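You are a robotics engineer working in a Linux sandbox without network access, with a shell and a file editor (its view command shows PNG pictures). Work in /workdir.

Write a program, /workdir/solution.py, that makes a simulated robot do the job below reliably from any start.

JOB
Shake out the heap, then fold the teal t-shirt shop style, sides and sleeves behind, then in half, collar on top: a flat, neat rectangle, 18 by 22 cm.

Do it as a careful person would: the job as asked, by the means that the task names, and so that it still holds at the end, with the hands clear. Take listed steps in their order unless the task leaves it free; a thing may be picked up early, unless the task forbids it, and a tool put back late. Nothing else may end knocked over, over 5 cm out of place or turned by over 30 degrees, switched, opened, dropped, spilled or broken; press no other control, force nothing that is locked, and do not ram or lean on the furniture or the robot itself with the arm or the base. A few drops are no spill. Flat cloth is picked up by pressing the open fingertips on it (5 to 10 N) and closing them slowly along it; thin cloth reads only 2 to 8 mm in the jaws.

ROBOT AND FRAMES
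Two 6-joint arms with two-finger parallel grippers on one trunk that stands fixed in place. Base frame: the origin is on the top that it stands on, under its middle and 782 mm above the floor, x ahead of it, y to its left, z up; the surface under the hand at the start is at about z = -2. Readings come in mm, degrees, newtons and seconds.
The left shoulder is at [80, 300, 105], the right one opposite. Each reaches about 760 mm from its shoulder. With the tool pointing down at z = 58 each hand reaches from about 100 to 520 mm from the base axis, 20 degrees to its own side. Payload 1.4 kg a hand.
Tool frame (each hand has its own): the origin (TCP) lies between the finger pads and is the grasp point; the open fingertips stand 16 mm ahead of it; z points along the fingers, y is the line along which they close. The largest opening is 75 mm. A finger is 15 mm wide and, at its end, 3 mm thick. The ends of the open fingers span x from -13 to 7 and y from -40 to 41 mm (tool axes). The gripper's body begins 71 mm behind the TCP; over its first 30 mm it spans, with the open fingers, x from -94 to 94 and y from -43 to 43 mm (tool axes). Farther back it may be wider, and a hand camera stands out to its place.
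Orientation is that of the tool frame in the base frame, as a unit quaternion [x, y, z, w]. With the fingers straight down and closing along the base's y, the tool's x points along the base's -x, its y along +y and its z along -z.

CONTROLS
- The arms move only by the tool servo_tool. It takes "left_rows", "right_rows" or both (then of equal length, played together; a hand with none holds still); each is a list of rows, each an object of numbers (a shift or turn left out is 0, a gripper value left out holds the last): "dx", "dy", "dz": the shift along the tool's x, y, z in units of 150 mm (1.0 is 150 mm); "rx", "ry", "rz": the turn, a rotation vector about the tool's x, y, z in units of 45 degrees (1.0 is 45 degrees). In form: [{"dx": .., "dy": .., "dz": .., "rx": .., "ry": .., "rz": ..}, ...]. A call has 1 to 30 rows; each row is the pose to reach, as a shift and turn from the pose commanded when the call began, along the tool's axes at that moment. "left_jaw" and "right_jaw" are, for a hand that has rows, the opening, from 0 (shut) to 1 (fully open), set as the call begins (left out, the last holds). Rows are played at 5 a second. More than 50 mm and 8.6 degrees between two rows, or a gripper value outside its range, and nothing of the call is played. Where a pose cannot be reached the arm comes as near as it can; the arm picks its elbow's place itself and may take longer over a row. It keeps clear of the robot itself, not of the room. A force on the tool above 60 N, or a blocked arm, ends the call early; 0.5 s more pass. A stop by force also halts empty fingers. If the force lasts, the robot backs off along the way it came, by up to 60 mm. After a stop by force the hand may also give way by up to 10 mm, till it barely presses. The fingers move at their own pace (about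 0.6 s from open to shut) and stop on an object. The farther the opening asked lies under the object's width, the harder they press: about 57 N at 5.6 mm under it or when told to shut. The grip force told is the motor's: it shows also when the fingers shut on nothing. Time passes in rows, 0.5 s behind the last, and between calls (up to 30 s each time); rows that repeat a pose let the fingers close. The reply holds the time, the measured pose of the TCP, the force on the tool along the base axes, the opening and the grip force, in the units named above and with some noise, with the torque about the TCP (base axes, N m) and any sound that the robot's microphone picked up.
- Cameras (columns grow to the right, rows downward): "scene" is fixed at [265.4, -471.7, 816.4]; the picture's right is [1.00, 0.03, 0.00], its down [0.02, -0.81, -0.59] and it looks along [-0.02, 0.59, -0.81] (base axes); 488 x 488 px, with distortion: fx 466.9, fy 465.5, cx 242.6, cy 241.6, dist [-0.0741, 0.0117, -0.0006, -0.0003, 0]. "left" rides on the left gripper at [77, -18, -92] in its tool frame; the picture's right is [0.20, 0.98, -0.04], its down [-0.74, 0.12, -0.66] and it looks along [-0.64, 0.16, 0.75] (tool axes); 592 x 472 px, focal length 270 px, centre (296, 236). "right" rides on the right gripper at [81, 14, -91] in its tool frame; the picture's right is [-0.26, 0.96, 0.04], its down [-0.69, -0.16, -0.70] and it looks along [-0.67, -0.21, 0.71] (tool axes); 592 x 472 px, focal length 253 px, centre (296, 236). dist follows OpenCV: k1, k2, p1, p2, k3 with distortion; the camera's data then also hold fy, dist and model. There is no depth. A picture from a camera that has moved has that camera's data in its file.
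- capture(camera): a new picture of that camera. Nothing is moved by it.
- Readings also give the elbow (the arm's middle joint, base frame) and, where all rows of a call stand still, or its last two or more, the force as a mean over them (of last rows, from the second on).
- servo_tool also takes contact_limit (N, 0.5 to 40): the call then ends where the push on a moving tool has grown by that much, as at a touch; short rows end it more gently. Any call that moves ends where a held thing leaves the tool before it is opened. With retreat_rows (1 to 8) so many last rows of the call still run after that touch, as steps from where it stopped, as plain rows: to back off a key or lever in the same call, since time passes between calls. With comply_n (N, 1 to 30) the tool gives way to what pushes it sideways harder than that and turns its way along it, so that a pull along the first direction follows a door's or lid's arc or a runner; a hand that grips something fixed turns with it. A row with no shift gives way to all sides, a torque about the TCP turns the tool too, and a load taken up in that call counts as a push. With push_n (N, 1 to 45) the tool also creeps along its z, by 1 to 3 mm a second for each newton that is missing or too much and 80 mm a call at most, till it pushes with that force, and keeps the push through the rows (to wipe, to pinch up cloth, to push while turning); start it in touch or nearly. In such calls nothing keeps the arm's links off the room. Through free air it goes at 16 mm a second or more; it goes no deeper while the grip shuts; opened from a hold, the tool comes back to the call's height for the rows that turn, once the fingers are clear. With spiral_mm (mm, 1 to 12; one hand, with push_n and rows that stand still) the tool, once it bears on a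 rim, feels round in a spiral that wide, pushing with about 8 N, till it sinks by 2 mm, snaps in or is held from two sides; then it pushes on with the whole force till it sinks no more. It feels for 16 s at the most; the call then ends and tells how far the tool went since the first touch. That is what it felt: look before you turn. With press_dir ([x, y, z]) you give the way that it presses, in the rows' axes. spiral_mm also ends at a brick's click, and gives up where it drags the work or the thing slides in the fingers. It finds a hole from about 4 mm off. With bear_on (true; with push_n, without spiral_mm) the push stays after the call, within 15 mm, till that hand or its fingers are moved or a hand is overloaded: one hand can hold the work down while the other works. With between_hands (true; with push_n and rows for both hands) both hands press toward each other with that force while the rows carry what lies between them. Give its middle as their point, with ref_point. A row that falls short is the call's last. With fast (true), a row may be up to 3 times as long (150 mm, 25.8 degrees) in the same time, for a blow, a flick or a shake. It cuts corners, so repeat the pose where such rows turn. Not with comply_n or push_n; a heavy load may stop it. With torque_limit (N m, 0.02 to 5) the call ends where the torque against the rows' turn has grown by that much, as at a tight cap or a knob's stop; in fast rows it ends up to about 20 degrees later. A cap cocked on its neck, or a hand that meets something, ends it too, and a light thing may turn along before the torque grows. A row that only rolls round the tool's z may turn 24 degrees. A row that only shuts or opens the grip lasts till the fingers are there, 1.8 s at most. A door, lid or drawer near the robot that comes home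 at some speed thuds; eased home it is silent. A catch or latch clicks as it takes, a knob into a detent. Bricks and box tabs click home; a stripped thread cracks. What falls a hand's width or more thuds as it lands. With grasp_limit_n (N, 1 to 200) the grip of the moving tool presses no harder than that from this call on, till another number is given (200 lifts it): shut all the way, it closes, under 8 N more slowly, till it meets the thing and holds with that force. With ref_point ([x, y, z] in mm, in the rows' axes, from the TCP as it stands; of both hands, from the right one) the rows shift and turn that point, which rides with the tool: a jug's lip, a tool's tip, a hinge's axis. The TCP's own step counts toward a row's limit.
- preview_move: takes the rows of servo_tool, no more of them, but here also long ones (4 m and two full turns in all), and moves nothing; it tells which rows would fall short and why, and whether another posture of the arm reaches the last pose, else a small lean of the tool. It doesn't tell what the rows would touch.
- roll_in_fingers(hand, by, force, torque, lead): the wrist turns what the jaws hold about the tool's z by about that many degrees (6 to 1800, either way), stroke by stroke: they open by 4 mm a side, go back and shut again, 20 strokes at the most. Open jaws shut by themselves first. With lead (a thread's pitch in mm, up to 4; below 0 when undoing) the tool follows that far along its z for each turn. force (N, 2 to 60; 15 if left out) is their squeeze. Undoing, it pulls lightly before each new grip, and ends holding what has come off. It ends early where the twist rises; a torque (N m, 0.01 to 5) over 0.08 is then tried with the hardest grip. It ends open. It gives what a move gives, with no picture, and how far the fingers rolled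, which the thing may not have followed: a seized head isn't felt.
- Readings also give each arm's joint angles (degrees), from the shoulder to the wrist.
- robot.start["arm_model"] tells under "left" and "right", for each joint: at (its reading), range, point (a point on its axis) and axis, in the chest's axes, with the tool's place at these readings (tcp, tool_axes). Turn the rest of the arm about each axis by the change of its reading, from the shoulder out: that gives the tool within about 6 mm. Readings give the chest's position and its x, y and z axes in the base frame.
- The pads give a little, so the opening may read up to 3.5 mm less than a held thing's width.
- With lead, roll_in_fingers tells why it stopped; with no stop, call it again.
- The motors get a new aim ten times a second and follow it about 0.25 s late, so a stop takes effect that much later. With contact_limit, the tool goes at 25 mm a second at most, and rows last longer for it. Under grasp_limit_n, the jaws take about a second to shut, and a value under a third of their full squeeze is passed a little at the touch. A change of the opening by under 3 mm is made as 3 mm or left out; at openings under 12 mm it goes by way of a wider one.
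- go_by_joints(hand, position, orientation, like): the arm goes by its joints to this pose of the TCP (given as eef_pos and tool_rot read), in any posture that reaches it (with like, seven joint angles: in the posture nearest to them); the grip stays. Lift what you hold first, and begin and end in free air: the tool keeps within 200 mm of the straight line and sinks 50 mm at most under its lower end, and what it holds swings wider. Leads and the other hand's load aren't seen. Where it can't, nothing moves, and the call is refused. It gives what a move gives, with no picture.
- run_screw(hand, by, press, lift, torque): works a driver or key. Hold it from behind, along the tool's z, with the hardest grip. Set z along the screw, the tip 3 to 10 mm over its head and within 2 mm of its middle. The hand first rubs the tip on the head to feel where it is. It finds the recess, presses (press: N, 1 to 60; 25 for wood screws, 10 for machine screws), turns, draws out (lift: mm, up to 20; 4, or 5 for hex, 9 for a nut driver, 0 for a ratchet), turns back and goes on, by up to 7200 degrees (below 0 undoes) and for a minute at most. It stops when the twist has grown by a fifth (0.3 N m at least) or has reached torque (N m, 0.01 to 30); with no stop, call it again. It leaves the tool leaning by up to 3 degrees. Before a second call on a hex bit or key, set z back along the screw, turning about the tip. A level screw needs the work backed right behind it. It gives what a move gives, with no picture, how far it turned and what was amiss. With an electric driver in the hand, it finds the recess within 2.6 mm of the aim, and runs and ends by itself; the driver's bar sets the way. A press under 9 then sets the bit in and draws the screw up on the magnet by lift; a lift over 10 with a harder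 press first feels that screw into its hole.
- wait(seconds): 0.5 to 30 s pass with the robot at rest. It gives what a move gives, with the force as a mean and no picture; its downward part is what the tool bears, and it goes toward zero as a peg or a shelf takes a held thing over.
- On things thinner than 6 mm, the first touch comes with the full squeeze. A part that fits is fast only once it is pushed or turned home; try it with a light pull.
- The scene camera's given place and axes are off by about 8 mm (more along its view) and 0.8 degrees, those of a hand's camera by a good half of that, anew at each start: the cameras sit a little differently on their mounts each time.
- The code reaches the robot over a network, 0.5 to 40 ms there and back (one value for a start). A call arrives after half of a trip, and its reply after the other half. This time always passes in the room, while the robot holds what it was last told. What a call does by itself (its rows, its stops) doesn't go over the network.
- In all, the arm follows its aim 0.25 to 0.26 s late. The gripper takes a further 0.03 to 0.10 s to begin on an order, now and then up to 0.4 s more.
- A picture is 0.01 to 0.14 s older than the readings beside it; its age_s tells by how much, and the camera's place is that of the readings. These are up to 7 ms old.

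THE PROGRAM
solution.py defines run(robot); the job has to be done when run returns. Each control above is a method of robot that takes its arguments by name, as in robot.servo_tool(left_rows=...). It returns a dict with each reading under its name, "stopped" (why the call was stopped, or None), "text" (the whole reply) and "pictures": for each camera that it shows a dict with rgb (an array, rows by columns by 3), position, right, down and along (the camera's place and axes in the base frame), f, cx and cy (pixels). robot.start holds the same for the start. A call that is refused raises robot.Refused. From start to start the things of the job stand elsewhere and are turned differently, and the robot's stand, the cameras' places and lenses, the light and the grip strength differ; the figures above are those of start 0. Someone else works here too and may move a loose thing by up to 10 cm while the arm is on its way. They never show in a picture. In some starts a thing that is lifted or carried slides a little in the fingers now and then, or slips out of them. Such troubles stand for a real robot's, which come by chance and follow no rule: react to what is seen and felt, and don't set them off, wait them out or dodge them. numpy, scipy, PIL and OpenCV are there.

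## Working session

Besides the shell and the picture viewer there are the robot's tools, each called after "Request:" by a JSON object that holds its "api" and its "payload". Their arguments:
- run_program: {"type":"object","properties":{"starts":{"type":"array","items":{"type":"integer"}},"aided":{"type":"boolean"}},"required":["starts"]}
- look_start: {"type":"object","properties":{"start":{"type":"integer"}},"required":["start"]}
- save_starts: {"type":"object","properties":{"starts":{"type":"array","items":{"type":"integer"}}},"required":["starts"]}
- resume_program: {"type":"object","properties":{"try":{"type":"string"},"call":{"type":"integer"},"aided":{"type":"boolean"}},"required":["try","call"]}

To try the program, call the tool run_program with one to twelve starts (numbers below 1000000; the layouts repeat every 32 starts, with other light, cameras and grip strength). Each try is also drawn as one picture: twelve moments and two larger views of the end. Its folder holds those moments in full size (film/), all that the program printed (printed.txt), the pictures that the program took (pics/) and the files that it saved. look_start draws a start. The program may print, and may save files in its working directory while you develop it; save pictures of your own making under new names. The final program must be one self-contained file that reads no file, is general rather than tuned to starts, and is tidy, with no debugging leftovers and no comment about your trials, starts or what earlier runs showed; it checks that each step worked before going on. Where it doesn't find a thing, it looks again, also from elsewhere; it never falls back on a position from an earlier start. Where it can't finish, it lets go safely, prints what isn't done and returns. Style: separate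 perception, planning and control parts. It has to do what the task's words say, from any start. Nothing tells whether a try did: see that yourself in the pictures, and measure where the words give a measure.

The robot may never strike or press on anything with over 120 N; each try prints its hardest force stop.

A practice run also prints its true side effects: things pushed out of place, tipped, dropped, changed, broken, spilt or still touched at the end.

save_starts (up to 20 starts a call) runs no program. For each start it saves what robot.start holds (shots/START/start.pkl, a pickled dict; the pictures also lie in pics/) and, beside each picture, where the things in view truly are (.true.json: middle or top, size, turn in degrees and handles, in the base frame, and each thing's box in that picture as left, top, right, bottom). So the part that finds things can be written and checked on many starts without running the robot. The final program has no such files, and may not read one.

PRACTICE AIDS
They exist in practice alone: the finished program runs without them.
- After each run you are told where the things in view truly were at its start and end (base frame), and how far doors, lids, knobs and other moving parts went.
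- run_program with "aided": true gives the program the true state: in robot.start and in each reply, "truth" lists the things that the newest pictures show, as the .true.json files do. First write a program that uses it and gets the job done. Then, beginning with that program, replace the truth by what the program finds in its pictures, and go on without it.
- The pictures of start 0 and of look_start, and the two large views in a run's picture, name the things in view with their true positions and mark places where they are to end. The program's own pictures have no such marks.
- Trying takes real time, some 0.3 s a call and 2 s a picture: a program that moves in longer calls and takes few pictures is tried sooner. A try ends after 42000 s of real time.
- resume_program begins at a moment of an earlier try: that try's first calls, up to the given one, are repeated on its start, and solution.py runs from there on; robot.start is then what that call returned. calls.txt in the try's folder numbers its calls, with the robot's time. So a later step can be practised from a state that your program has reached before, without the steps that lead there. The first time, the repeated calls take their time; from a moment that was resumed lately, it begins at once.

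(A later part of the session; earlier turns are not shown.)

```bash
cd /workdir && cat src/50_job.py && cat build.sh
```

```text
# ======================================================================================================
# The job
# ======================================================================================================

class Job:
    """Spreads and folds the shirt. It is looked at after every step, and spread anew where a fold went wrong."""

    MOST_MOVES, MOST_STROKES, MOST_PASSES = 45, 14, 3
    # For each attempt: by how many mm the shirt may be out of shape.
    TOLERANCES = (16, 18, 22, 28, 40)

    def __init__(self, rig):
        self.rig, self.space, self.handler = rig, rig.space, Handler(rig)

    def _attempt(self, action, *arguments):
        """Tells whether an action went through, and what it returned; after a setback the hands are freed."""
        try:
            return True, action(*arguments)
        except Setback as setback:
            print("Setback:", setback)
            self.handler.recover()
            return False, None

    def _look(self):
        for _ in range(3):
            seen, cloth = self._attempt(self.rig.look)
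            if seen:
                return cloth
        raise Setback("the shirt cannot be found")

    def spread(self, tolerance):
        """Shakes the shirt out and lays it down till it lies flat and face down where it can be folded."""
        history, last_held, failures = [], (), 0
        for count in range(self.MOST_MOVES):
            spreader = Spreader(self.space, self._look(), history, last_held)
            match = spreader.match
            if (match.is_spread(tolerance + max(count - 8, 0)) and folding_cost(spreader.ground, (), match.layout) < 4
                    and Folder(self.space, match).next_stroke()):
                return match
            moves = list(itertools.islice(spreader.moves(), max(failures, 1)))
            if not moves:
                raise Setback("the shirt lies out of reach")
            done, held = self._attempt(self.handler.carry_out, match.cloth, moves[-1])
            failures = 0 if done else failures + 1
            if done:
                history, last_held = history + [moves[-1].name], held
        raise Setback("the shirt could not be spread flat")

    def fold(self, match, tolerance):
        """Folds sides and sleeves in and the shirt in half. Returns the packet, or None where a step spoilt the shape."""
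        misses = 0
        for _ in range(self.MOST_STROKES):
            stroke = Folder(self.space, match, misses).next_stroke()
            if stroke is None:
                break
            done, _ = self._attempt(self.handler.stroke, match.cloth, stroke)
            misses, cloth = 0 if done else misses + 1, self._look()
            if stroke.name == "halve" and cloth.area < 0.8 * match.cloth.area:
                return self.smooth(Packet(cloth, match.layout.hemward))
            outcomes = [match.folded] + ([match.folded + (stroke.side,)] if stroke.name == "side" else [])
            match = min((Match(cloth, match.layout.hemward, folded) for folded in outcomes), key=Match.flaw)
            if match.flaw() > tolerance + 12:
                break
        return None

    def smooth(self, packet):
        """Brushes the collar forward till it lies smooth, and pats the folded shirt where it stands high till it is flat."""
        for count in range(self.MOST_PASSES):
            self._attempt(lambda: self.handler.smooth(Smoother(self.space, packet).brush(30 if count else 0), 56))
            packet = Packet(self._look(), packet.collarward)
            if packet.ruffle < 0:
                break
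        for _ in range(self.MOST_PASSES):
            self._attempt(lambda: self.handler.smooth(Smoother(self.space, packet).pats(), NARROW))
            packet = Packet(self._look(), packet.collarward)
            if packet.bulge <= 0:
                break
        return packet

    def do(self):
        for tolerance in self.TOLERANCES:
            packet = self.fold(self.spread(tolerance), tolerance)
            if packet and packet.is_neat(tolerance):
                print(f"The shirt is folded, {packet.width:.0f} by {packet.length:.0f} mm, with the collar on top.")
                return
        raise Setback("the shirt is not folded neatly")


def run(robot):
    rig = Rig(robot)
    try:
        rig.calibrate()
        Job(rig).do()
    except Setback as setback:
        print("The job is not done:", setback)
        with contextlib.suppress(Setback):
            Handler(rig).recover()
            rig.travel(PARKED)
#!/bin/bash
# usage: build.sh [extra file]  -> development build;  build.sh final -> tidy build
cd /workdir
if [ "$1" = final ]; then cat src/*.py > solution.py; else cat src/*.py "$@" dev/wrap.py > solution.py; fi
cat src/*.py > dev/lib.py
python3 -m py_compile solution.py
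```

```bash
cd /workdir && cat src/40_control.py
```

```text
# ======================================================================================================
# Control
# ======================================================================================================

ROW_KEYS = ("dx", "dy", "dz", "rx", "ry", "rz")
LOOKOUT = (-14, -18, 82, 85, 30, -112)
SURVEY = ((-15, -20, 105, 85, 0, -30), (5, 0, 80, 85, 30, -85), (-10, 10, 58, 85, 20, -112))
VIEWPOINTS = (LOOKOUT, (0, 8, 58, 85, 15, -100), (8, -12, 72, 85, 0, -70), (-25, -10, 75, 85, 10, -112))


class Rig:
    """Moves the arms and takes pictures; keeps track of what is commanded."""

    def __init__(self, robot):
        self.robot = robot
        self.reading = robot.start
        self.calibration = Calibration()
        self.space = Space(self.calibration)
        self.joints = {hand: NOMINAL[hand].read(self.reading) for hand in HANDS}
        self.jaws = {hand: 1.0 for hand in HANDS}
        self.is_adrift = True
        self.cloth = None

    def pose(self, hand):
        return self.space.arms[hand].pose(self.joints[hand])

    def place(self, hand):
        return self.pose(hand)[0]

    def width(self, hand):
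        return self.reading[hand + "_width"]

    def lag(self, hand):
        """How far the tool rests off its command."""
        return np.array(self.reading[hand + "_eef_pos"]) - NOMINAL[hand].pose(self.joints[hand])[0]

    def holds(self, hand):
        return self.jaws[hand] == 0 and self.width(hand) > 0.6

    def call(self, control, **arguments):
        try:
            return getattr(self.robot, control)(**arguments)
        except self.robot.Refused as refusal:
            raise Setback(f"the robot refused {control}: {refusal}") from refusal

    def view(self, camera):
        picture = self.call("capture", camera=camera)["pictures"][camera]
        return self.calibration.correct(View(camera, picture, self.reading))

    def anchor(self):
        """Commands the present postures as absolute poses, since rows only count from what was commanded last."""
        for hand in HANDS if self.is_adrift else ():
            place, axes = NOMINAL[hand].pose(self.joints[hand])
            with contextlib.suppress(Setback):
                self.reading = self.call("go_by_joints", hand=hand, position=place.tolist(),
                                         orientation=Rotation.from_matrix(axes).as_quat().tolist())
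        self.is_adrift = False

    def play(self, rows, jaws=None, **options):
        jaws = jaws or {}
        self.jaws.update(jaws)
        for first in range(0, len(rows), 30):
            batch, call = rows[first:first + 30], dict(options)
            moving = [hand for hand in HANDS if hand in jaws or any(row[hand] is not self.joints[hand] for row in batch)]
            for hand in moving or HANDS:
                origin, frame = NOMINAL[hand].pose(self.joints[hand])
                steps = [np.r_[frame.T @ (place - origin) / 150, Rotation.from_matrix(frame.T @ axes).as_rotvec(True) / 45]
                         for place, axes in (NOMINAL[hand].pose(row[hand]) for row in batch)]
                call[hand + "_rows"] = [dict(zip(ROW_KEYS, np.round(step, 6).tolist())) for step in steps]
                if hand in jaws:
                    call[hand + "_jaw"] = jaws[hand]
            self.reading = self.call("servo_tool", **call)
            self.joints = dict(batch[-1])
            if self.reading["stopped"] or "out of reach" in self.reading["text"]:
                self.joints = {hand: NOMINAL[hand].read(self.reading) for hand in HANDS}
                self.is_adrift = True
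                raise Setback("a move ended early")

    def follow(self, rows, jaws=None, fast=False):
        if not self.space.is_clear(self.joints, rows):
            raise Setback("the way is not clear")
        self.play(rows, jaws, **({"fast": True} if fast else {}))

    def move(self, *stations, jaws=None, straight=True, pace=1.0):
        self.follow(self.space.route(self.joints, stations, straight, pace), jaws, pace > 1)

    def travel(self, goal, jaws=None):
        self.play(self.space.passage(self.joints, goal), jaws, fast=True)

    def pause(self, seconds):
        self.reading = self.call("wait", seconds=seconds)

    def set_jaws(self, jaws):
        self.play([self.joints], jaws)

    def views_from(self, degrees, shut=True):
        self.travel({hand: posture(hand, degrees) for hand in HANDS}, dict.fromkeys(HANDS, 0.0) if shut else None)
        return [self.view(hand) for hand in HANDS]

    def calibrate(self):
        """Ties the cameras together on pictures of the table, with further pictures if the first ones do not suffice."""
        self.anchor()
        views = []
        for survey in (SURVEY + (LOOKOUT,), VIEWPOINTS[1:]):
            views += [view for degrees in survey for view in self.views_from(degrees)] + [self.view("scene")]
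            if self.calibration.fit(views):
                self.space = Space(self.calibration)
                return
        raise Setback("the cameras could not be calibrated")

    def look(self):
        """Looks at the table with both hands' cameras, from further places while the shirt's edge is partly hidden."""
        self.anchor()
        views = []
        for degrees in VIEWPOINTS:
            views += self.views_from(degrees, shut=bool(views))
            cloth = Cloth(views, self.space.table, self.cloth)
            if len(views) > 2 and cloth.fully_seen():
                break
        if cloth.area < 0.08 * PATTERN_AREA:
            raise Setback("the shirt is not in sight")
        self.cloth, self.space.to_standing = cloth, distance_to(cloth.standing)
        return cloth
```

```bash
cd /workdir && cat src/25_cloth.py
```

```text
# ======================================================================================================
# Perception: the shirt on the table
# ======================================================================================================

def tints(rgb):
    """Logarithmic green-over-red and blue-over-green of a picture."""
    level = np.log(np.asarray(rgb, np.float32) + 8)
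    return level[..., 1] - level[..., 0], level[..., 2] - level[..., 1]


def is_teal(rgb):
    green, blue = tints(rgb)
    return (green > 0.14) & (blue > -0.55 * green - 0.02) & (blue < 0.7 * green)


def is_foreign(rgb):
    """Colours that the wooden table does not have."""
    green, blue = tints(rgb)
    return (green > 0.1) | (green + blue > 0.35)


def is_blue(rgb):
    green, blue = tints(rgb)
    return (blue > 0.04) & (green + blue > 0.1)


def is_robot(rgb):
    green, blue = tints(rgb)
    return (np.abs(green) < 0.13) & (np.abs(blue) < 0.15) & (rgb.mean(-1) < 105)


def largest_part(mask):
    count, labels, stats, _ = cv2.connectedComponentsWithStats(mask.astype(np.uint8))
    return labels == 1 + np.argmax(stats[1:, cv2.CC_STAT_AREA]) if count > 1 else np.zeros_like(mask, bool)


def evenly(polygon, spacing=4.0):
    """Evenly spaced places round a polygon."""
    edge = np.vstack([polygon, polygon[:1]])
    way = np.r_[0, np.cumsum(norm(np.diff(edge, axis=0)))]
    at = np.linspace(0, way[-1], max(int(way[-1] / spacing), 8), endpoint=False)
    return np.c_[np.interp(at, way, edge[:, 0]), np.interp(at, way, edge[:, 1])]


def outline_of(mask):
    """The outer edge of a map mask, anticlockwise seen from above."""
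    contours, _ = cv2.findContours(mask.astype(np.uint8), cv2.RETR_EXTERNAL, cv2.CHAIN_APPROX_NONE)
    return evenly(ndimage.gaussian_filter1d(cell_to_xy(max(contours, key=len)[:, 0]), 1.5, axis=0, mode="wrap"))


def sample(image, xy):
    cells = np.round(xy_to_cell(xy)).astype(int)
    return image[np.clip(cells[..., 1], 0, MAP_SHAPE[0] - 1), np.clip(cells[..., 0], 0, MAP_SHAPE[1] - 1)]


def normals_of(outline, reach=3):
    """Outward directions along an anticlockwise outline."""
    along = np.roll(outline, -reach, 0) - np.roll(outline, reach, 0)
    return np.c_[along[:, 1], -along[:, 0]] / np.maximum(norm(along), 1e-9)[:, None]


def distance_to(mask):
    return CELL * np.minimum(cv2.distanceTransform((~mask).astype(np.uint8), cv2.DIST_L2, 5), 500)


def paint(polygon):
    return cv2.fillPoly(np.zeros(MAP_SHAPE, np.uint8), [np.round(8 * xy_to_cell(polygon)).astype(np.int32)], 1, shift=3) > 0


def hull_of(mask):
    """The convex hull of a map mask."""
    return paint(cv2.convexHull(np.c_[MAP_X[mask], MAP_Y[mask]])[:, 0]) if mask.any() else mask


class Plane:
    """Several views laid on the map at one height."""

    def __init__(self, views, z):
        self.layers = [(rgb, seen & ~is_robot(rgb)) for rgb, seen in (view.on_plane(z) for view in views)]
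        self.looks = sum(seen.astype(int) for _, seen in self.layers)

    def agreed(self, test, least):
        """Where most views pass a test of their colour, in patches that have at least the given radius."""
        votes = sum((test(rgb) & seen).astype(int) for rgb, seen in self.layers)
        return grow(grow(votes > 0.6 * self.looks, -least), least)


class Cloth:
    """The shirt's footprint on the table, merged from several views, and the other things round it."""

    def __init__(self, views, table, earlier=None):
        flat, raised = (Plane(views, table + height) for height in (4, 50))
        self.views, self.table, self.looks = views, table, flat.looks
        self.teal = largest_part(grow(grow(flat.agreed(is_teal, 2), 4), -4))
        self.mask = ndimage.binary_fill_holes(self.teal)
        self.print_area = self.unteal_area(self.mask)
        self.others = np.where(grow(self.mask, 12), earlier is not None and earlier.others, flat.agreed(is_foreign, 8))
        self.others_at_first = self.others if earlier is None else earlier.others_at_first
        rims = np.where(grow(self.mask, 40), earlier is not None and earlier.standing,
                        raised.agreed(is_blue, 6) & (raised.looks > 1) & OPEN_TABLE)
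        self.standing = hull_of(rims & largest_part(grow(rims, 25)))
        self.area = self.mask.sum() * CELL ** 2
        if self.area > 0:
            self.middle = np.array([MAP_X[self.mask].mean(), MAP_Y[self.mask].mean()], float)
            self.outline = outline_of(self.mask)
            self.normals = normals_of(self.outline)

    def unteal_area(self, within):
        return np.sum(grow(within & ~self.teal & (self.looks > 0), -4)) * CELL ** 2

    def drift(self):
        """How far the largest of the other things has been dragged beyond the place where it lay at first."""
        return distance_to(self.others_at_first)[largest_part(self.others & OPEN_TABLE) & (MAP_X < 600)].max(initial=0)

    def relief(self):
        """A map of the cloth's height: where the views' textures agree best, and 0 where they do not agree."""
        def agreement(height):
            textures = [texture(*view.on_plane(self.table + height, window)) for view in self.views]
            products = sum(np.multiply(*pair) for pair in itertools.combinations(textures, 2))
            alike, overlap = ndimage.gaussian_filter(products, (0, 5, 5))
            return alike / (overlap + 0.2)

        inside, heights, relief = hull_of(self.mask), np.arange(0, 66, 3), np.zeros(MAP_SHAPE, np.uint8)
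        window = ndimage.find_objects(grow(inside, 20).astype(int))[0]
        scores = np.array(list(map(agreement, heights)))
        relief[window] = heights[scores.argmax(0)] * (scores.max(0) > 0.3)
        return cv2.morphologyEx(cv2.medianBlur(relief * inside, 9), cv2.MORPH_OPEN, disc(10)).astype(float)

    def fully_seen(self):
        return self.area > 0 and np.mean(sample(self.looks, self.outline + 12 * self.normals) < 2) < 0.03

    def ends(self):
        """The two places on the edge that lie farthest apart."""
        apart = norm(self.outline[:, None] - self.outline)
        return self.outline[list(np.unravel_index(apart.argmax(), apart.shape))]

    def inward(self, xy, radius=45.0):
        """The direction from a place on the edge into the cloth."""
        near = self.mask & (np.hypot(MAP_X - xy[0], MAP_Y - xy[1]) < radius)
        return unit(np.array([MAP_X[near].mean(), MAP_Y[near].mean()]) - xy if near.any() else self.middle - xy)

    def corners(self, radius=40.0):
        """Places where the edge juts out, each with the angle that the cloth fills round it."""
        kernel = disc(radius).astype(np.float32)
        filled = 2 * np.pi * sample(cv2.filter2D(self.mask.astype(np.float32), -1, kernel / kernel.sum()), self.outline)
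        filled = ndimage.gaussian_filter1d(filled, 1.0, mode="wrap")
        sharpest = (filled == ndimage.minimum_filter1d(filled, 19, mode="wrap")) & (filled < np.radians(160))
        return list(zip(self.outline[sharpest], filled[sharpest]))

    def edge_near(self, xy):
        return self.outline[norm(self.outline - xy).argmin()]


# Half of the flat shirt, as (across, from the hem up); the other half is its mirror image.
HEM_CORNER, ARMPIT, CUFF_LOW, CUFF_HIGH, SHOULDER_END, NECK_SIDE, NECK = HALF_SHIRT = np.array(
    [[156.0, 0], [156, 250], [193, 231], [245, 306], [153, 377], [53, 430], [0, 419]])
SLEEVE_ROOT = np.array([185.0, 348.0])
OTHER_SIDE = np.array([-1.0, 1.0])
PATTERN = np.vstack([HALF_SHIRT, HALF_SHIRT[-2::-1] * OTHER_SIDE])
PATTERN_AREA = cv2.contourArea(PATTERN.astype(np.float32))
PATTERN_MIDDLE = np.array([0.0, 215.0])
PATTERN_EDGE = evenly(PATTERN)
FOLDED_WIDTH, FOLDED_LENGTH = 180.0, 220.0
CREASE = FOLDED_WIDTH / 2 - 4


def shape_with(folded):
    """The pattern's edge when the given sides (1, -1) are folded in."""
    low, high = (side * CREASE if side in folded else side * np.inf for side in (-1, 1))
    return evenly(np.c_[np.clip(PATTERN_EDGE[:, 0], low, high), PATTERN_EDGE[:, 1]])


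class Layout:
    """Where the flat pattern lies: its middle, the heading from collar to hem, and its size; or an array of such."""

    def __init__(self, middle, hemward, scale=1.0):
        self.middle, self.hemward, self.scale = np.asarray(middle, float), hemward, scale
        self.axes = np.stack([across(bearing(hemward)).T, -bearing(hemward).T], -2)

    def place(self, points):
        return self.middle + self.scale * (np.asarray(points, float) - PATTERN_MIDDLE) @ self.axes

    def local(self, xy):
        return PATTERN_MIDDLE + (xy - self.middle) @ self.axes.T / self.scale


class Match:
    """The layout of the pattern that best explains a footprint, and how well it does.

    With `hemward`, the shirt is known to lie at about that heading, with the sides in `folded` folded in.
    """

    def __init__(self, cloth, hemward=None, folded=()):
        self.cloth, self.folded = cloth, folded
        self.shape = shape_with(folded)
        self.normals = normals_of(self.shape, 2)
        self.layout = max(map(self._refine, self._guesses(hemward)), key=self._score)
        self.inside = paint(self.layout.place(self.shape))
        self.cover = np.sum(self.inside & cloth.mask) / self.inside.sum()
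        self.spill = np.sum(cloth.mask & ~grow(self.inside, 8)) / self.inside.sum()
        self.on_edge = self._agreement(self.layout) > 0.5
        self.is_open = self.cover > 0.62 and self.on_edge.mean() > 0.33
        self.face_up = cloth.print_area > 400

    def follows(self, a, b):
        """The share of the pattern's edge from corner a to corner b along which the cloth's edge runs."""
        return self.on_edge[norm(self.shape - a) + norm(self.shape - b) < norm(a - b) + 0.1].mean()

    def hem_shows(self):
        sides = [self.follows(HEM_CORNER * (side, 1), ARMPIT * (side, 1)) for side in (1, -1)]
        return self.cover > 0.42 and self.spill < 0.06 and self.follows(-HEM_CORNER, HEM_CORNER) > 0.6 and min(sides) > 0.3

    def hem_is_neat(self):
        return self.on_edge[self.shape[:, 1] < 120].mean() > 0.92

    def edge_at(self, point, is_corner=False):
        """The place on the cloth's edge that stands for a point of the pattern."""
        xy = self.layout.place(point)
        return self.cloth.edge_near(xy + 40 * is_corner * unit(xy - self.layout.middle))

    def flaw(self):
        """How far the cloth falls short of the shape or juts out of it, leaving out sleeves that are yet to be folded."""
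        def counts(points):
            u, v = points.T
            return np.isin(np.sign(u), self.folded) | (np.abs(u) < 110) | (v < 170)

        jut = sample(distance_to(self.inside), self.cloth.outline[counts(self.layout.local(self.cloth.outline))])
        return max(np.percentile(self._shortfall(self.shape[counts(self.shape)]), 96), np.percentile(jut, 98))

    def sleeve_flaw(self):
        """How far the sleeves fall short of showing beside the shoulders."""
        return self._shortfall(np.array([SLEEVE_ROOT, SLEEVE_ROOT * OTHER_SIDE])).max()

    def is_spread(self, tolerance):
        """Whether the shirt lies face down and in shape, with little of its length lost in rumples."""
        rumpled = 2 * FOLDED_LENGTH * (1 - self.layout.scale)
        return self.is_open and not self.face_up and max(self.flaw(), self.sleeve_flaw(), rumpled) < tolerance

    def _shortfall(self, points):
        return sample(distance_to(self.cloth.mask), self.layout.place(points))

    def cuff_corner(self, side):
        """The upper corner of a cuff, or None where the sleeve is doubled over."""
        for tip, angle in self.cloth.corners():
            point = self.layout.local(tip)
            if norm(point - CUFF_HIGH * (side, 1)) < 55 and point[1] > 278 and angle < np.radians(130):
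                return tip
        return None

    def crease_at(self, side, length):
        """How far a folded side's edge truly lies from the middle line, at so many mm from the hem."""
        u, v = self.layout.local(self.cloth.outline).T
        on_crease = (side * self.cloth.normals @ self.layout.axes[0] > 0.7) & (np.abs(v - length) < 25)
        return np.median(side * u[on_crease]) if on_crease.any() else CREASE

    def _guesses(self, about_heading, count=12, step=8.0):
        outline, normals = self.cloth.outline[::2] - self.cloth.middle, self.cloth.normals[::2]
        headings = np.radians(range(0, 360, 4)) if about_heading is None else about_heading + np.radians(range(-40, 41, 4))
        bins = np.arange(-240, 241, step)
        peaks = []
        for hemward in headings:
            trial = Layout((0, 0), hemward)
            i, j = np.nonzero(normals @ (self.normals[::2] @ trial.axes).T > np.cos(np.radians(15)))
            shifts = outline[i] - trial.place(self.shape[::2])[j]
            votes = cv2.GaussianBlur(np.histogram2d(*shifts.T, bins=(bins, bins))[0], (0, 0), 1.2)
            _, top, _, cell = cv2.minMaxLoc(votes.T)
            peaks.append((top, Layout(self.cloth.middle + bins[list(cell)] + step / 2, hemward)))
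        tops = np.array([top for top, _ in peaks])
        best = np.flatnonzero(tops == ndimage.maximum_filter1d(tops, 3, mode="wrap"))
        return [peaks[k][1] for k in best[np.argsort(-tops[best])][:count]]

    def _pairs(self, layout):
        """For each place on the pattern's edge: the offset to the cloth's edge, and how alike they run."""
        edge, normals = layout.place(self.shape), self.normals @ layout.axes
        nearest = cKDTree(self.cloth.outline).query(edge)[1]
        alike = np.clip((np.sum(normals * self.cloth.normals[nearest], 1) - 0.8) / 0.15, 0, 1)
        return edge, normals, self.cloth.outline[nearest] - edge, alike

    def _refine(self, layout):
        for tolerance in (20, 14, 10, 7, 7):
            edge, normals, offset, alike = self._pairs(layout)
            arm = edge - layout.middle
            jacobian = np.c_[normals, arm[:, 0] * normals[:, 1] - arm[:, 1] * normals[:, 0], np.sum(arm * normals, 1)]
            weighted = jacobian.T * alike * np.exp(-0.5 * (norm(offset) / tolerance) ** 2)
            prior = np.array([0.5, 0.5, 1e4, 1e6])
            change = np.linalg.solve(weighted @ jacobian + np.diag(prior),
                                     weighted @ np.sum(offset * normals, 1) + prior * [0, 0, 0, 1 - layout.scale])
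            layout = Layout(layout.middle + change[:2], layout.hemward + change[2],
                            np.clip(layout.scale + change[3], 0.93, 1.07))
        return layout

    def _agreement(self, layout):
        _, _, offset, alike = self._pairs(layout)
        return alike * np.exp(-0.5 * (norm(offset) / 10) ** 2)

    def _score(self, layout):
        spill = np.sum(self.cloth.mask & ~paint(layout.place(self.shape))) * CELL ** 2
        return self._agreement(layout).mean() - (0.5 if self.folded else 2) * spill / PATTERN_AREA


class Packet:
    """Measures of the folded shirt, whose collar end points about along the heading `collarward`."""

    # The height of a flat packet, and the sharpest crossways edge of a smooth chest, in thousandths of its brightness.
    FLAT_HEIGHT, SMOOTH_EDGE = 36.0, 78.0
    CHEST = np.dstack(np.meshgrid(np.arange(-60, 61, CELL), np.arange(20, 150, CELL)))

    def __init__(self, cloth, collarward):
        hull = cv2.convexHull(cloth.outline.astype(np.float32))
        _, sides, degrees = cv2.minAreaRect(hull)
        self.width, self.length = sorted(sides)
        self.fill = cv2.contourArea(hull) / (self.width * self.length)
        self.collarward = collarward + wrap(np.radians(degrees) - collarward, np.pi / 2)
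        self.axes = Layout(cloth.middle, self.collarward).axes
        u, v = self.axes @ cloth.outline.T
        self.collar = np.array([midrange(u), v.min()]) @ self.axes
        self.inner = grow(hull_of(cloth.mask), -20)
        self.front_shows = cloth.unteal_area(self.inner) > 600
        self.relief = cloth.relief()
        self.bulge = self.relief.max() - self.FLAT_HEIGHT
        edges = np.max([self._crossways_edges(*view.on_plane(cloth.table + 22)) for view in cloth.views], (0, 1))
        self.ruffle = np.median(edges) - self.SMOOTH_EDGE
        self.ruffled_side = np.sign(edges @ self.CHEST[0, :, 0])

    def place(self, points):
        """Where points lie that are given as (across, from the collar end)."""
        return self.collar + points @ self.axes

    def _crossways_edges(self, rgb, seen):
        """Over the chest: the sharpness of edges that run across it, as that of a turned-back collar does."""
        slope = np.dstack(np.gradient(cv2.GaussianBlur(np.log(rgb.mean(-1) + 10), (0, 0), 0.7))) @ self.axes.T
        crossways = (slope[..., 1] ** 2 - slope[..., 0] ** 2) * grow(seen & is_teal(rgb), -6)
        return 1000 * np.sqrt(np.maximum(ndimage.gaussian_filter(sample(crossways, self.place(self.CHEST)), (1.5, 4)), 0))

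    def humps(self, count=5, apart=45.0):
        """The highest places, moved in from the edge."""
        heights, places = cv2.GaussianBlur(cv2.dilate(self.relief + 1, disc(16)), (0, 0), 4) * self.inner, []
        for _ in range(count):
            places.append(cell_to_xy(cv2.minMaxLoc(heights)[3]))
            heights[np.hypot(MAP_X - places[-1][0], MAP_Y - places[-1][1]) < apart] = 0
        return places

    def is_neat(self, tolerance):
        return (max(abs(self.width - FOLDED_WIDTH), abs(self.length - FOLDED_LENGTH), self.bulge, self.ruffle) < tolerance
                and self.fill > 0.85 and self.front_shows)
```

```bash
cd /workdir && cat src/00_head.py src/30_motion.py && cat dev/snag.py dev/wrap.py && cat dev/logjob.py
```

```text
"""Shakes out a heaped t-shirt and folds it shop style with two arms.

Parts: geometry and arm model, perception, planning, control, and the job's steps.
Lengths are mm in the base frame and angles radians, unless a name says otherwise.
"""
import collections
import contextlib
import functools
import itertools

import cv2
import numpy as np
from scipy import ndimage
from scipy.spatial import cKDTree
from scipy.spatial.transform import Rotation

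HANDS = ("left", "right")
SIDE = {"left": 1.0, "right": -1.0}
OTHER = {"left": "right", "right": "left"}
UP = np.array([0.0, 0.0, 1.0])


class Setback(Exception):
    """A step did not work; the shirt has to be looked at anew."""


# ======================================================================================================
# Planning: postures and paths
# ======================================================================================================

ARM_GAP, HOVER = 25.0, 70.0
ROW_SHIFT, ROW_TURN = 48.0, np.radians(8.3)
WRIST_GRID = np.radians(list(itertools.product(range(1, 86, 12), range(-45, 46, 15), range(-96, 97, 16))))
WRIST_NUDGES = np.radians(list(itertools.product(range(-9, 10, 3), repeat=3)))
Grip = collections.namedtuple("Grip", "xy axes")


def tool_axes(facing, lean=0.0):
    """Fingers down with the camera looking toward the heading `facing`, then swung out that way by `lean`."""
    return rz(facing) @ ry(np.pi - lean)


def posture(hand, degrees):
    return np.radians(degrees) * MIRROR[hand]


PARKED = {hand: posture(hand, (20, -25, 88, 85, 30, -100)) for hand in HANDS}


class Space:
    """Knows where the arms may be, and finds postures and paths there."""

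    # Room that is left to things which stand on the table: round their footprints, and over the table.
    STANDING_BERTH, STANDING_HEIGHT = 32.0, 70.0

    def __init__(self, calibration):
        self.arms = {hand: calibration.arm(hand) for hand in HANDS}
        self.table = calibration.table
        self.to_standing = np.full(MAP_SHAPE, np.inf)

    def margin(self, hand, q):
        """Least room from an arm to the table, things on it, the mast, the arms' feet, its own axis and the room's sides."""
        arm = self.arms[hand]
        balls = arm.balls(q)
        ahead, radii = balls[:FIRST_ARM_BALL], BALL_RADII[:FIRST_ARM_BALL]
        foot = np.vstack([balls[-6:-2], arm.base + UP * 20, arm.base + UP * 60])
        low = balls[:, 2] - BALL_RADII < 300
        return min((ahead[2:, 2] - radii[2:]).min() - self.table + 8,
                   (np.maximum(sample(self.to_standing, ahead) - self.STANDING_BERTH,
                               ahead[:, 2] - self.table - self.STANDING_HEIGHT) - radii).min(),
                   (norm(balls[:, :2]) - BALL_RADII - np.where(balls[:, 2] - BALL_RADII < 90, 66, 36)).min(),
                   (norm(ahead[:, None] - foot) - radii[:, None]).min() - 53,
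                   *(norm((balls[0] - each.base)[:2]) - 150 for each in self.arms.values()),
                   (balls[WRIST_BALL] - arm.base)[:2] @ bearing(q[0]) - 55,
                   385 - (np.abs(balls[low, 1]) + BALL_RADII[low]).max())

    def gap(self, joints):
        return gap_between(*(self.arms[hand].balls(joints[hand]) for hand in HANDS))

    def outward(self, hand, place):
        return heading(place[:2] - self.arms[hand].base[:2])

    def solve(self, hand, place, axes):
        q = self.arms[hand].solve(np.asarray(place, float), axes)
        return q if q is not None and self.margin(hand, q) > 0 else None

    def nearest(self, hand, place, axes):
        """Joints for a place, with the tool turned away from the wanted axes as little as the arm needs."""
        best = self.solve(hand, place, axes)
        if best is not None:
            return best
        wrists = WRIST_GRID
        for _ in range(2):
            joints, tools = self.arms[hand].solve_place(place, wrists)
            usable = allowed(joints)
            likeness = np.sum(tools[usable] * axes * [0.2, 0.4, 1.0], axis=(1, 2)) - 0.2 * joints[usable, 4] ** 2
            best = next((q for q in joints[usable][np.argsort(-likeness)[:800]] if self.margin(hand, q) > 0), None)
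            if best is None:
                raise Setback("a place is out of reach")
            wrists = best[3:] + WRIST_NUDGES
        return best

    def touching(self, xy, axes, height=0.0):
        """The TCP's place when the lowest part of the fingertips stands over xy, `height` above the table."""
        tips = FINGER_TIP @ axes.T
        lowest = np.average(tips, 0, np.exp(-tips[:, 2] / 3))
        return np.r_[xy - lowest[:2], self.table + height - tips[:, 2].min()]

    def over(self, hand, xy, axes, height):
        """Joints that put the fingertips over xy, with the tool as near to the wanted axes as may be."""
        for _ in range(2):
            q = self.nearest(hand, self.touching(np.asarray(xy, float), axes, height), axes)
            axes = self.arms[hand].pose(q)[1]
        return q

    def along(self, hand, grip, waypoint):
        return self.over(hand, waypoint[:2], rz(waypoint[3]) @ grip.axes, waypoint[2])

    def stations(self, grips, height):
        return {hand: self.over(hand, *grip, height) for hand, grip in grips.items()}

    def shifted(self, hand, q, shift):
        """Joints that move the TCP by a shift while the wrist stays as it is."""
        place, axes = self.arms[hand].pose(q)
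        moved = self.arms[hand].solve_place(place + shift, q[None, 3:])[0][0]
        return moved if allowed(moved) else self.nearest(hand, place + shift, axes)

    def pinches(self, hand, xy, closing, slack, leans):
        """Grips at xy whose jaws close within `slack` degrees of a line, with their costs."""
        for twist, lean in itertools.product(range(-90, 270, 15), leans):
            axes, skew = tool_axes(heading(closing) + np.radians(twist + 90), np.radians(lean)), abs(wrap(twist, 180))
            q = self.solve(hand, self.touching(xy, axes, -6), axes) if skew <= slack else None
            if q is not None and self.solve(hand, self.touching(xy, axes, 25), axes) is not None:
                yield np.radians(skew + 1.5 * abs(lean - 10)) + 0.25 * q[5] ** 2, Grip(xy, axes)

    def path(self, start, goal, straight=True, pace=1.0):
        """Rows of joints for both arms from start to goal; with `straight` the TCPs keep to lines."""
        def between(hand, s):
            q = start[hand] + s * (goal[hand] - start[hand])
            if straight and s < 1:
                a, b = ends[hand]
                on_line = self.arms[hand].solve_place(a + s * (b - a), q[None, 3:])[0][0]
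                return on_line if allowed(on_line) else q
            return q

        def strain(hand, rows):
            poses = [NOMINAL[hand].pose(q) for q in rows]
            return max(max(norm(b[0] - a[0]) / (ROW_SHIFT * pace), turn_between(a[1], b[1]) / (ROW_TURN * max(pace, 1)))
                       for a, b in zip(poses, poses[1:]))

        ends = {hand: [self.arms[hand].pose(q[hand])[0] for q in (start, goal)] for hand in goal}
        count = 1
        while count < 200:
            rows = {hand: [between(hand, k / count) for k in range(1, count + 1)] for hand in goal}
            worst = max(strain(hand, [start[hand]] + rows[hand]) for hand in goal)
            if worst <= 1:
                return [{**start, **{hand: rows[hand][k] for hand in goal}} for k in range(count)]
            count = max(count + 1, int(count * worst))
        if straight:
            return self.path(start, goal, False, pace)
        raise Setback("no path was found")

    def is_clear(self, start, rows):
        """Whether rows keep their distances, or at least come no nearer than the start is."""
        least_gap = min(ARM_GAP, self.gap(start) - 3)
        least = {hand: min(0.0, self.margin(hand, start[hand])) - 6 for hand in HANDS}
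        return all(self.gap(row) > least_gap and all(self.margin(hand, row[hand]) > least[hand] for hand in HANDS)
                   for row in rows)

    def detour(self, start, goal, straight, pace, depth=3):
        """A path that is bent, where an arm would be cramped on it, by turning the tool."""
        rows = self.path(start, goal, straight, pace)
        room = [min(self.margin(hand, row[hand]) for hand in goal) for row in rows[:-1]]
        if depth and min(room, default=0) < -4:
            with contextlib.suppress(Setback):
                worst = rows[np.argmin(room)]
                via = {hand: self.nearest(hand, *self.arms[hand].pose(worst[hand])) for hand in goal}
                return (self.detour(start, via, straight, pace, depth - 1)
                        + self.detour({**start, **via}, goal, straight, pace, depth - 1))
        return rows

    def route(self, start, stations, straight=True, pace=1.0):
        rows = []
        for goal in stations:
            rows += self.detour(rows[-1] if rows else start, goal, straight, pace)
        return rows

    def passage(self, start, goal):
        """Rows that take empty hands through free air: together or in turn, and round by stand-offs where need be."""
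        def stand_off(joints):
            return {hand: joints[hand] + random.random(6) * (PARKED[hand] - joints[hand]) for hand in goal}

        def height(joints, hand):
            return self.arms[hand].pose(joints[hand])[0][2]

        random = np.random.default_rng(0)
        floor = {hand: min(height(start, hand), height(goal, hand), 130) - 12 for hand in goal}
        for stations in [[goal], [PARKED, goal]] + [[stand_off(start), stand_off(goal), goal] for _ in range(40)]:
            for turns in ([goal], *itertools.permutations([hand] for hand in goal)):
                rows = self.route(start, [{hand: station[hand] for hand in hands} for hands in turns for station in stations],
                                  False, 2)
                if self.is_clear(start, rows) and all(height(row, hand) > floor[hand] for row in rows for hand in goal):
                    return rows
        raise Setback("the way is not clear")



_CAL = np.array([-4.85288, -0.000913, 0.000809, -0.000471, 0.045316, -0.012686, 0.000433, -0.00253, 0.003139, 0.002388, -5.634795, 0.014239, 2.313901, -0.001445, -0.000227, 0.000625, 0.024585, -0.016425, 0.003154, -0.001424, 0.000197, 8.9e-05, 7.125305, 4.937565, -7.596339, -0.011017, 0.0058, -0.002677, 0.665926, -9.968029, -2.323619])
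def run(robot):
    rig = Rig(robot); rig.calibration.values = _CAL; np.save('cal.npy', _CAL); S = rig.space = Space(rig.calibration); H = Handler(rig)
    rig.jaws = {'left': 50 / 75, 'right': 0.0}; rig.anchor()
    def at(h, x, y, z, lean=0): return {h: S.over(h, np.array([x, y], float), tool_axes(S.outward(h, np.array([x, y], float)), np.radians(lean)), z)}
    def free(name):
        rig.pause(0.5); f = truth()['top_z'] < 120; print('RESULT', name, f); return f
    rig.travel({'right': PARKED['right']})
    rig.move(at('left', 280, 100, 330), at('left', 280, -50, 380), at('left', 280, 30, 190), at('left', 280, 200, 40), jaws={'left': 50 / 75})
    for name, way in (('touch', [(0, 0)]), ('x', [(0, 0), (30, 0), (-30, 0), (0, 0)]), ('y', [(0, 0), (0, 30), (0, -30), (0, 0)])):
        rig.move(*[at('left', 280, 200, z) for z in (40, 15, 6)], *[at('left', 280 + x, 200 + y, 0) for x, y in way]); rig.move(at('left', 280, 200, 200))
        if free(name): return

# ---------------- development wrapper ----------------
import time as _time, pickle as _pickle, builtins as _b, traceback as _tb
np.set_printoptions(precision=1, suppress=True, linewidth=200)
cv2.setNumThreads(1)
_STATE = dict(n=0, truth=None, t0=_time.time())
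def print(*a):
    with open('log.txt', 'a') as f: _b.print(*a, file=f)
def truth():
    return _STATE['truth']
class _Logged:
    def __init__(s, robot):
        s.robot = robot; s.start = robot.start; s.Refused = robot.Refused; s.last = robot.start
        if 'left_eef_pos' not in s.start: s.start = s.wait(seconds=0.5)
        s.note(s.start)
    def note(s, r):
        t = [t for t in (r.get('truth') or []) if 'shirt' in t['name']]
        if t: _STATE['truth'] = t[0]
        return t[0] if t else None
    def __getattr__(s, name):
        def call(**k):
            _STATE['n'] += 1; n = _STATE['n']
            r = getattr(s.robot, name)(**k); t = s.note(r)
            if name == 'capture':
                pic = dict(r['pictures'][k['camera']]); pic['rgb'] = cv2.imencode('.png', pic['rgb'])[1]
                _pickle.dump(dict(cam=k['camera'], pic=pic, read={a: b for a, b in s.last.items() if a not in ('pictures', 'truth')}, truth=t), open('cap%03d.pkl' % n, 'wb'))
            elif 'left_eef_pos' in r:
                s.last = r; _STATE['t'] = r['t']
                f = lambda v: '[' + ' '.join('%.0f' % x for x in v) + ']'
                print('  #%d t%.1f w%.0f' % (n, r['t'], _time.time() - _STATE['t0']), *['%s%s F%s w%.1f' % (h[0], f(r[h + '_eef_pos']), f(r[h + '_wrist_force']), r[h + '_width']) for h in HANDS],
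                      ('| ' + ''.join(map(f, t['own_corners'] + [t['neck']])) + ' %.2f %.0f' % (t['lies_open'], t['top_z'])) if t else '')
                extra = [l for l in r['text'].split('\n') if not l.startswith(('left_', 'right_', 't:', 'chest', 'stops so')) and 'joints allow' not in l]
                if extra: print('     !', *extra)
            return r
        return call
_fit = Calibration.fit
def _fit2(self, views):
    ok = _fit(self, views); np.save('cal.npy', self.values); print('calibrated', ok, 'table %.1f' % self.table, np.degrees(self.values[1:7]), np.degrees(self.values[13:19])); return ok
Calibration.fit = _fit2
_run = run
def run(robot):
    try: _run(_Logged(robot))
    except Exception:
        print(_tb.format_exc()); _b.print(_tb.format_exc()[-300:])


# ---------------- logging of the job ----------------
T_LIMIT = [700]
_fy = lambda Y: '(%.0f,%.0f,%.0f)' % (*Y.middle, np.degrees(wrap(Y.hemward)))
def _patch(cls, name):
    def deco(f):
        old = getattr(cls, name); setattr(cls, name, lambda self, *a, **k: f(old, self, *a, **k))
    return deco
def _fg(grips, over=None):
    return ' '.join('%s(%.0f,%.0f f%.0f l%.0f)' % (h[0], *g.xy, np.degrees(wrap(heading(g.axes[:, 1]) - np.pi / 2)), np.degrees(np.arcsin(-g.axes[2, 0]))) for h, g in grips.items())
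def _fm(M): return 'a%.2f c%.2f f%.0f %s%s %s' % (M.cloth.area / PATTERN_AREA, M.cover, M.flaw(), ('U' if M.face_up else 'D') if M.is_open else 'n', _fy(M.layout), ''.join('+' if s > 0 else '-' for s in M.folded))
@_patch(Spreader, '__init__')
def _(old, self, *a): old(self, *a); print('LOOK', _STATE['n'], _fm(self.match).replace(' D', 's%.0f D' % self.match.sleeve_flaw()))
@_patch(Folder, '__init__')
def _(old, self, *a):
    old(self, *a)
    if len(a) > 2: print('MATCH', _STATE['n'], _fm(self.match), 'k%.3f' % self.layout.scale, *[np.array([self.match.crease_at(s, v) for v in (35, 150, 250, 310, 375)]) for s in self.match.folded])
@_patch(Packet, '__init__')
def _(old, self, *a): old(self, *a); print('NOTE packet %.0fx%.0f %.2f%s r%.0f h%.0f/%.0f' % (self.width, self.length, self.fill, '' if self.front_shows else ' NOFRONT', self.ruffle + self.SMOOTH_EDGE, self.relief.max(), truth()['top_z'] - a[0].table if truth() else 0))
@_patch(Handler, 'carry_out')
def _(old, self, cloth, m):
    print('PLAN', m.name[:4] + (('>' if m.lays[0].sense > 0 else '<') + _fy(m.lays[0].layout) if m.lays else ''), _fg(m.grips)); _STATE['stroke'] = False; return old(self, cloth, m)
@_patch(Handler, 'stroke')
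def _(old, self, cloth, s):
    print('PLAN', s.name.upper() + {0: '', 1: '+', -1: '-'}[s.side], _fg(s.grips), *[p[-1] for p in s.paths.values()]); _STATE['stroke'] = True; return old(self, cloth, s)
@_patch(Handler, 'smooth')
def _(old, self, p, o): print('PLAN', ('PAT%d' % (len(p) // 9) if o < 40 else 'BRUSH') + list(p[0])[0][0]); _STATE['stroke'] = True; return old(self, p, o)
@_patch(Job, '_look')
def _(old, self):
    if _STATE.get('t', 0) > T_LIMIT[0] and not _STATE.get('stroke'): old(self); print('LOOK', _STATE['n']); raise SystemError('time')
    c = old(self)
    if _STATE.get('stroke'): print('LOOK', _STATE['n'], 'a%.2f' % (c.area / PATTERN_AREA)); _STATE['stroke'] = False
    return c
@_patch(Handler, 'recover')
def _(old, self):
    import sys; e = sys.exc_info()[1]
    if e: print('SETBACK', e, '/'.join(f.name for f in _tb.extract_tb(e.__traceback__)[1:] if f.name not in ('_', '<lambda>')))
    return old(self)
```

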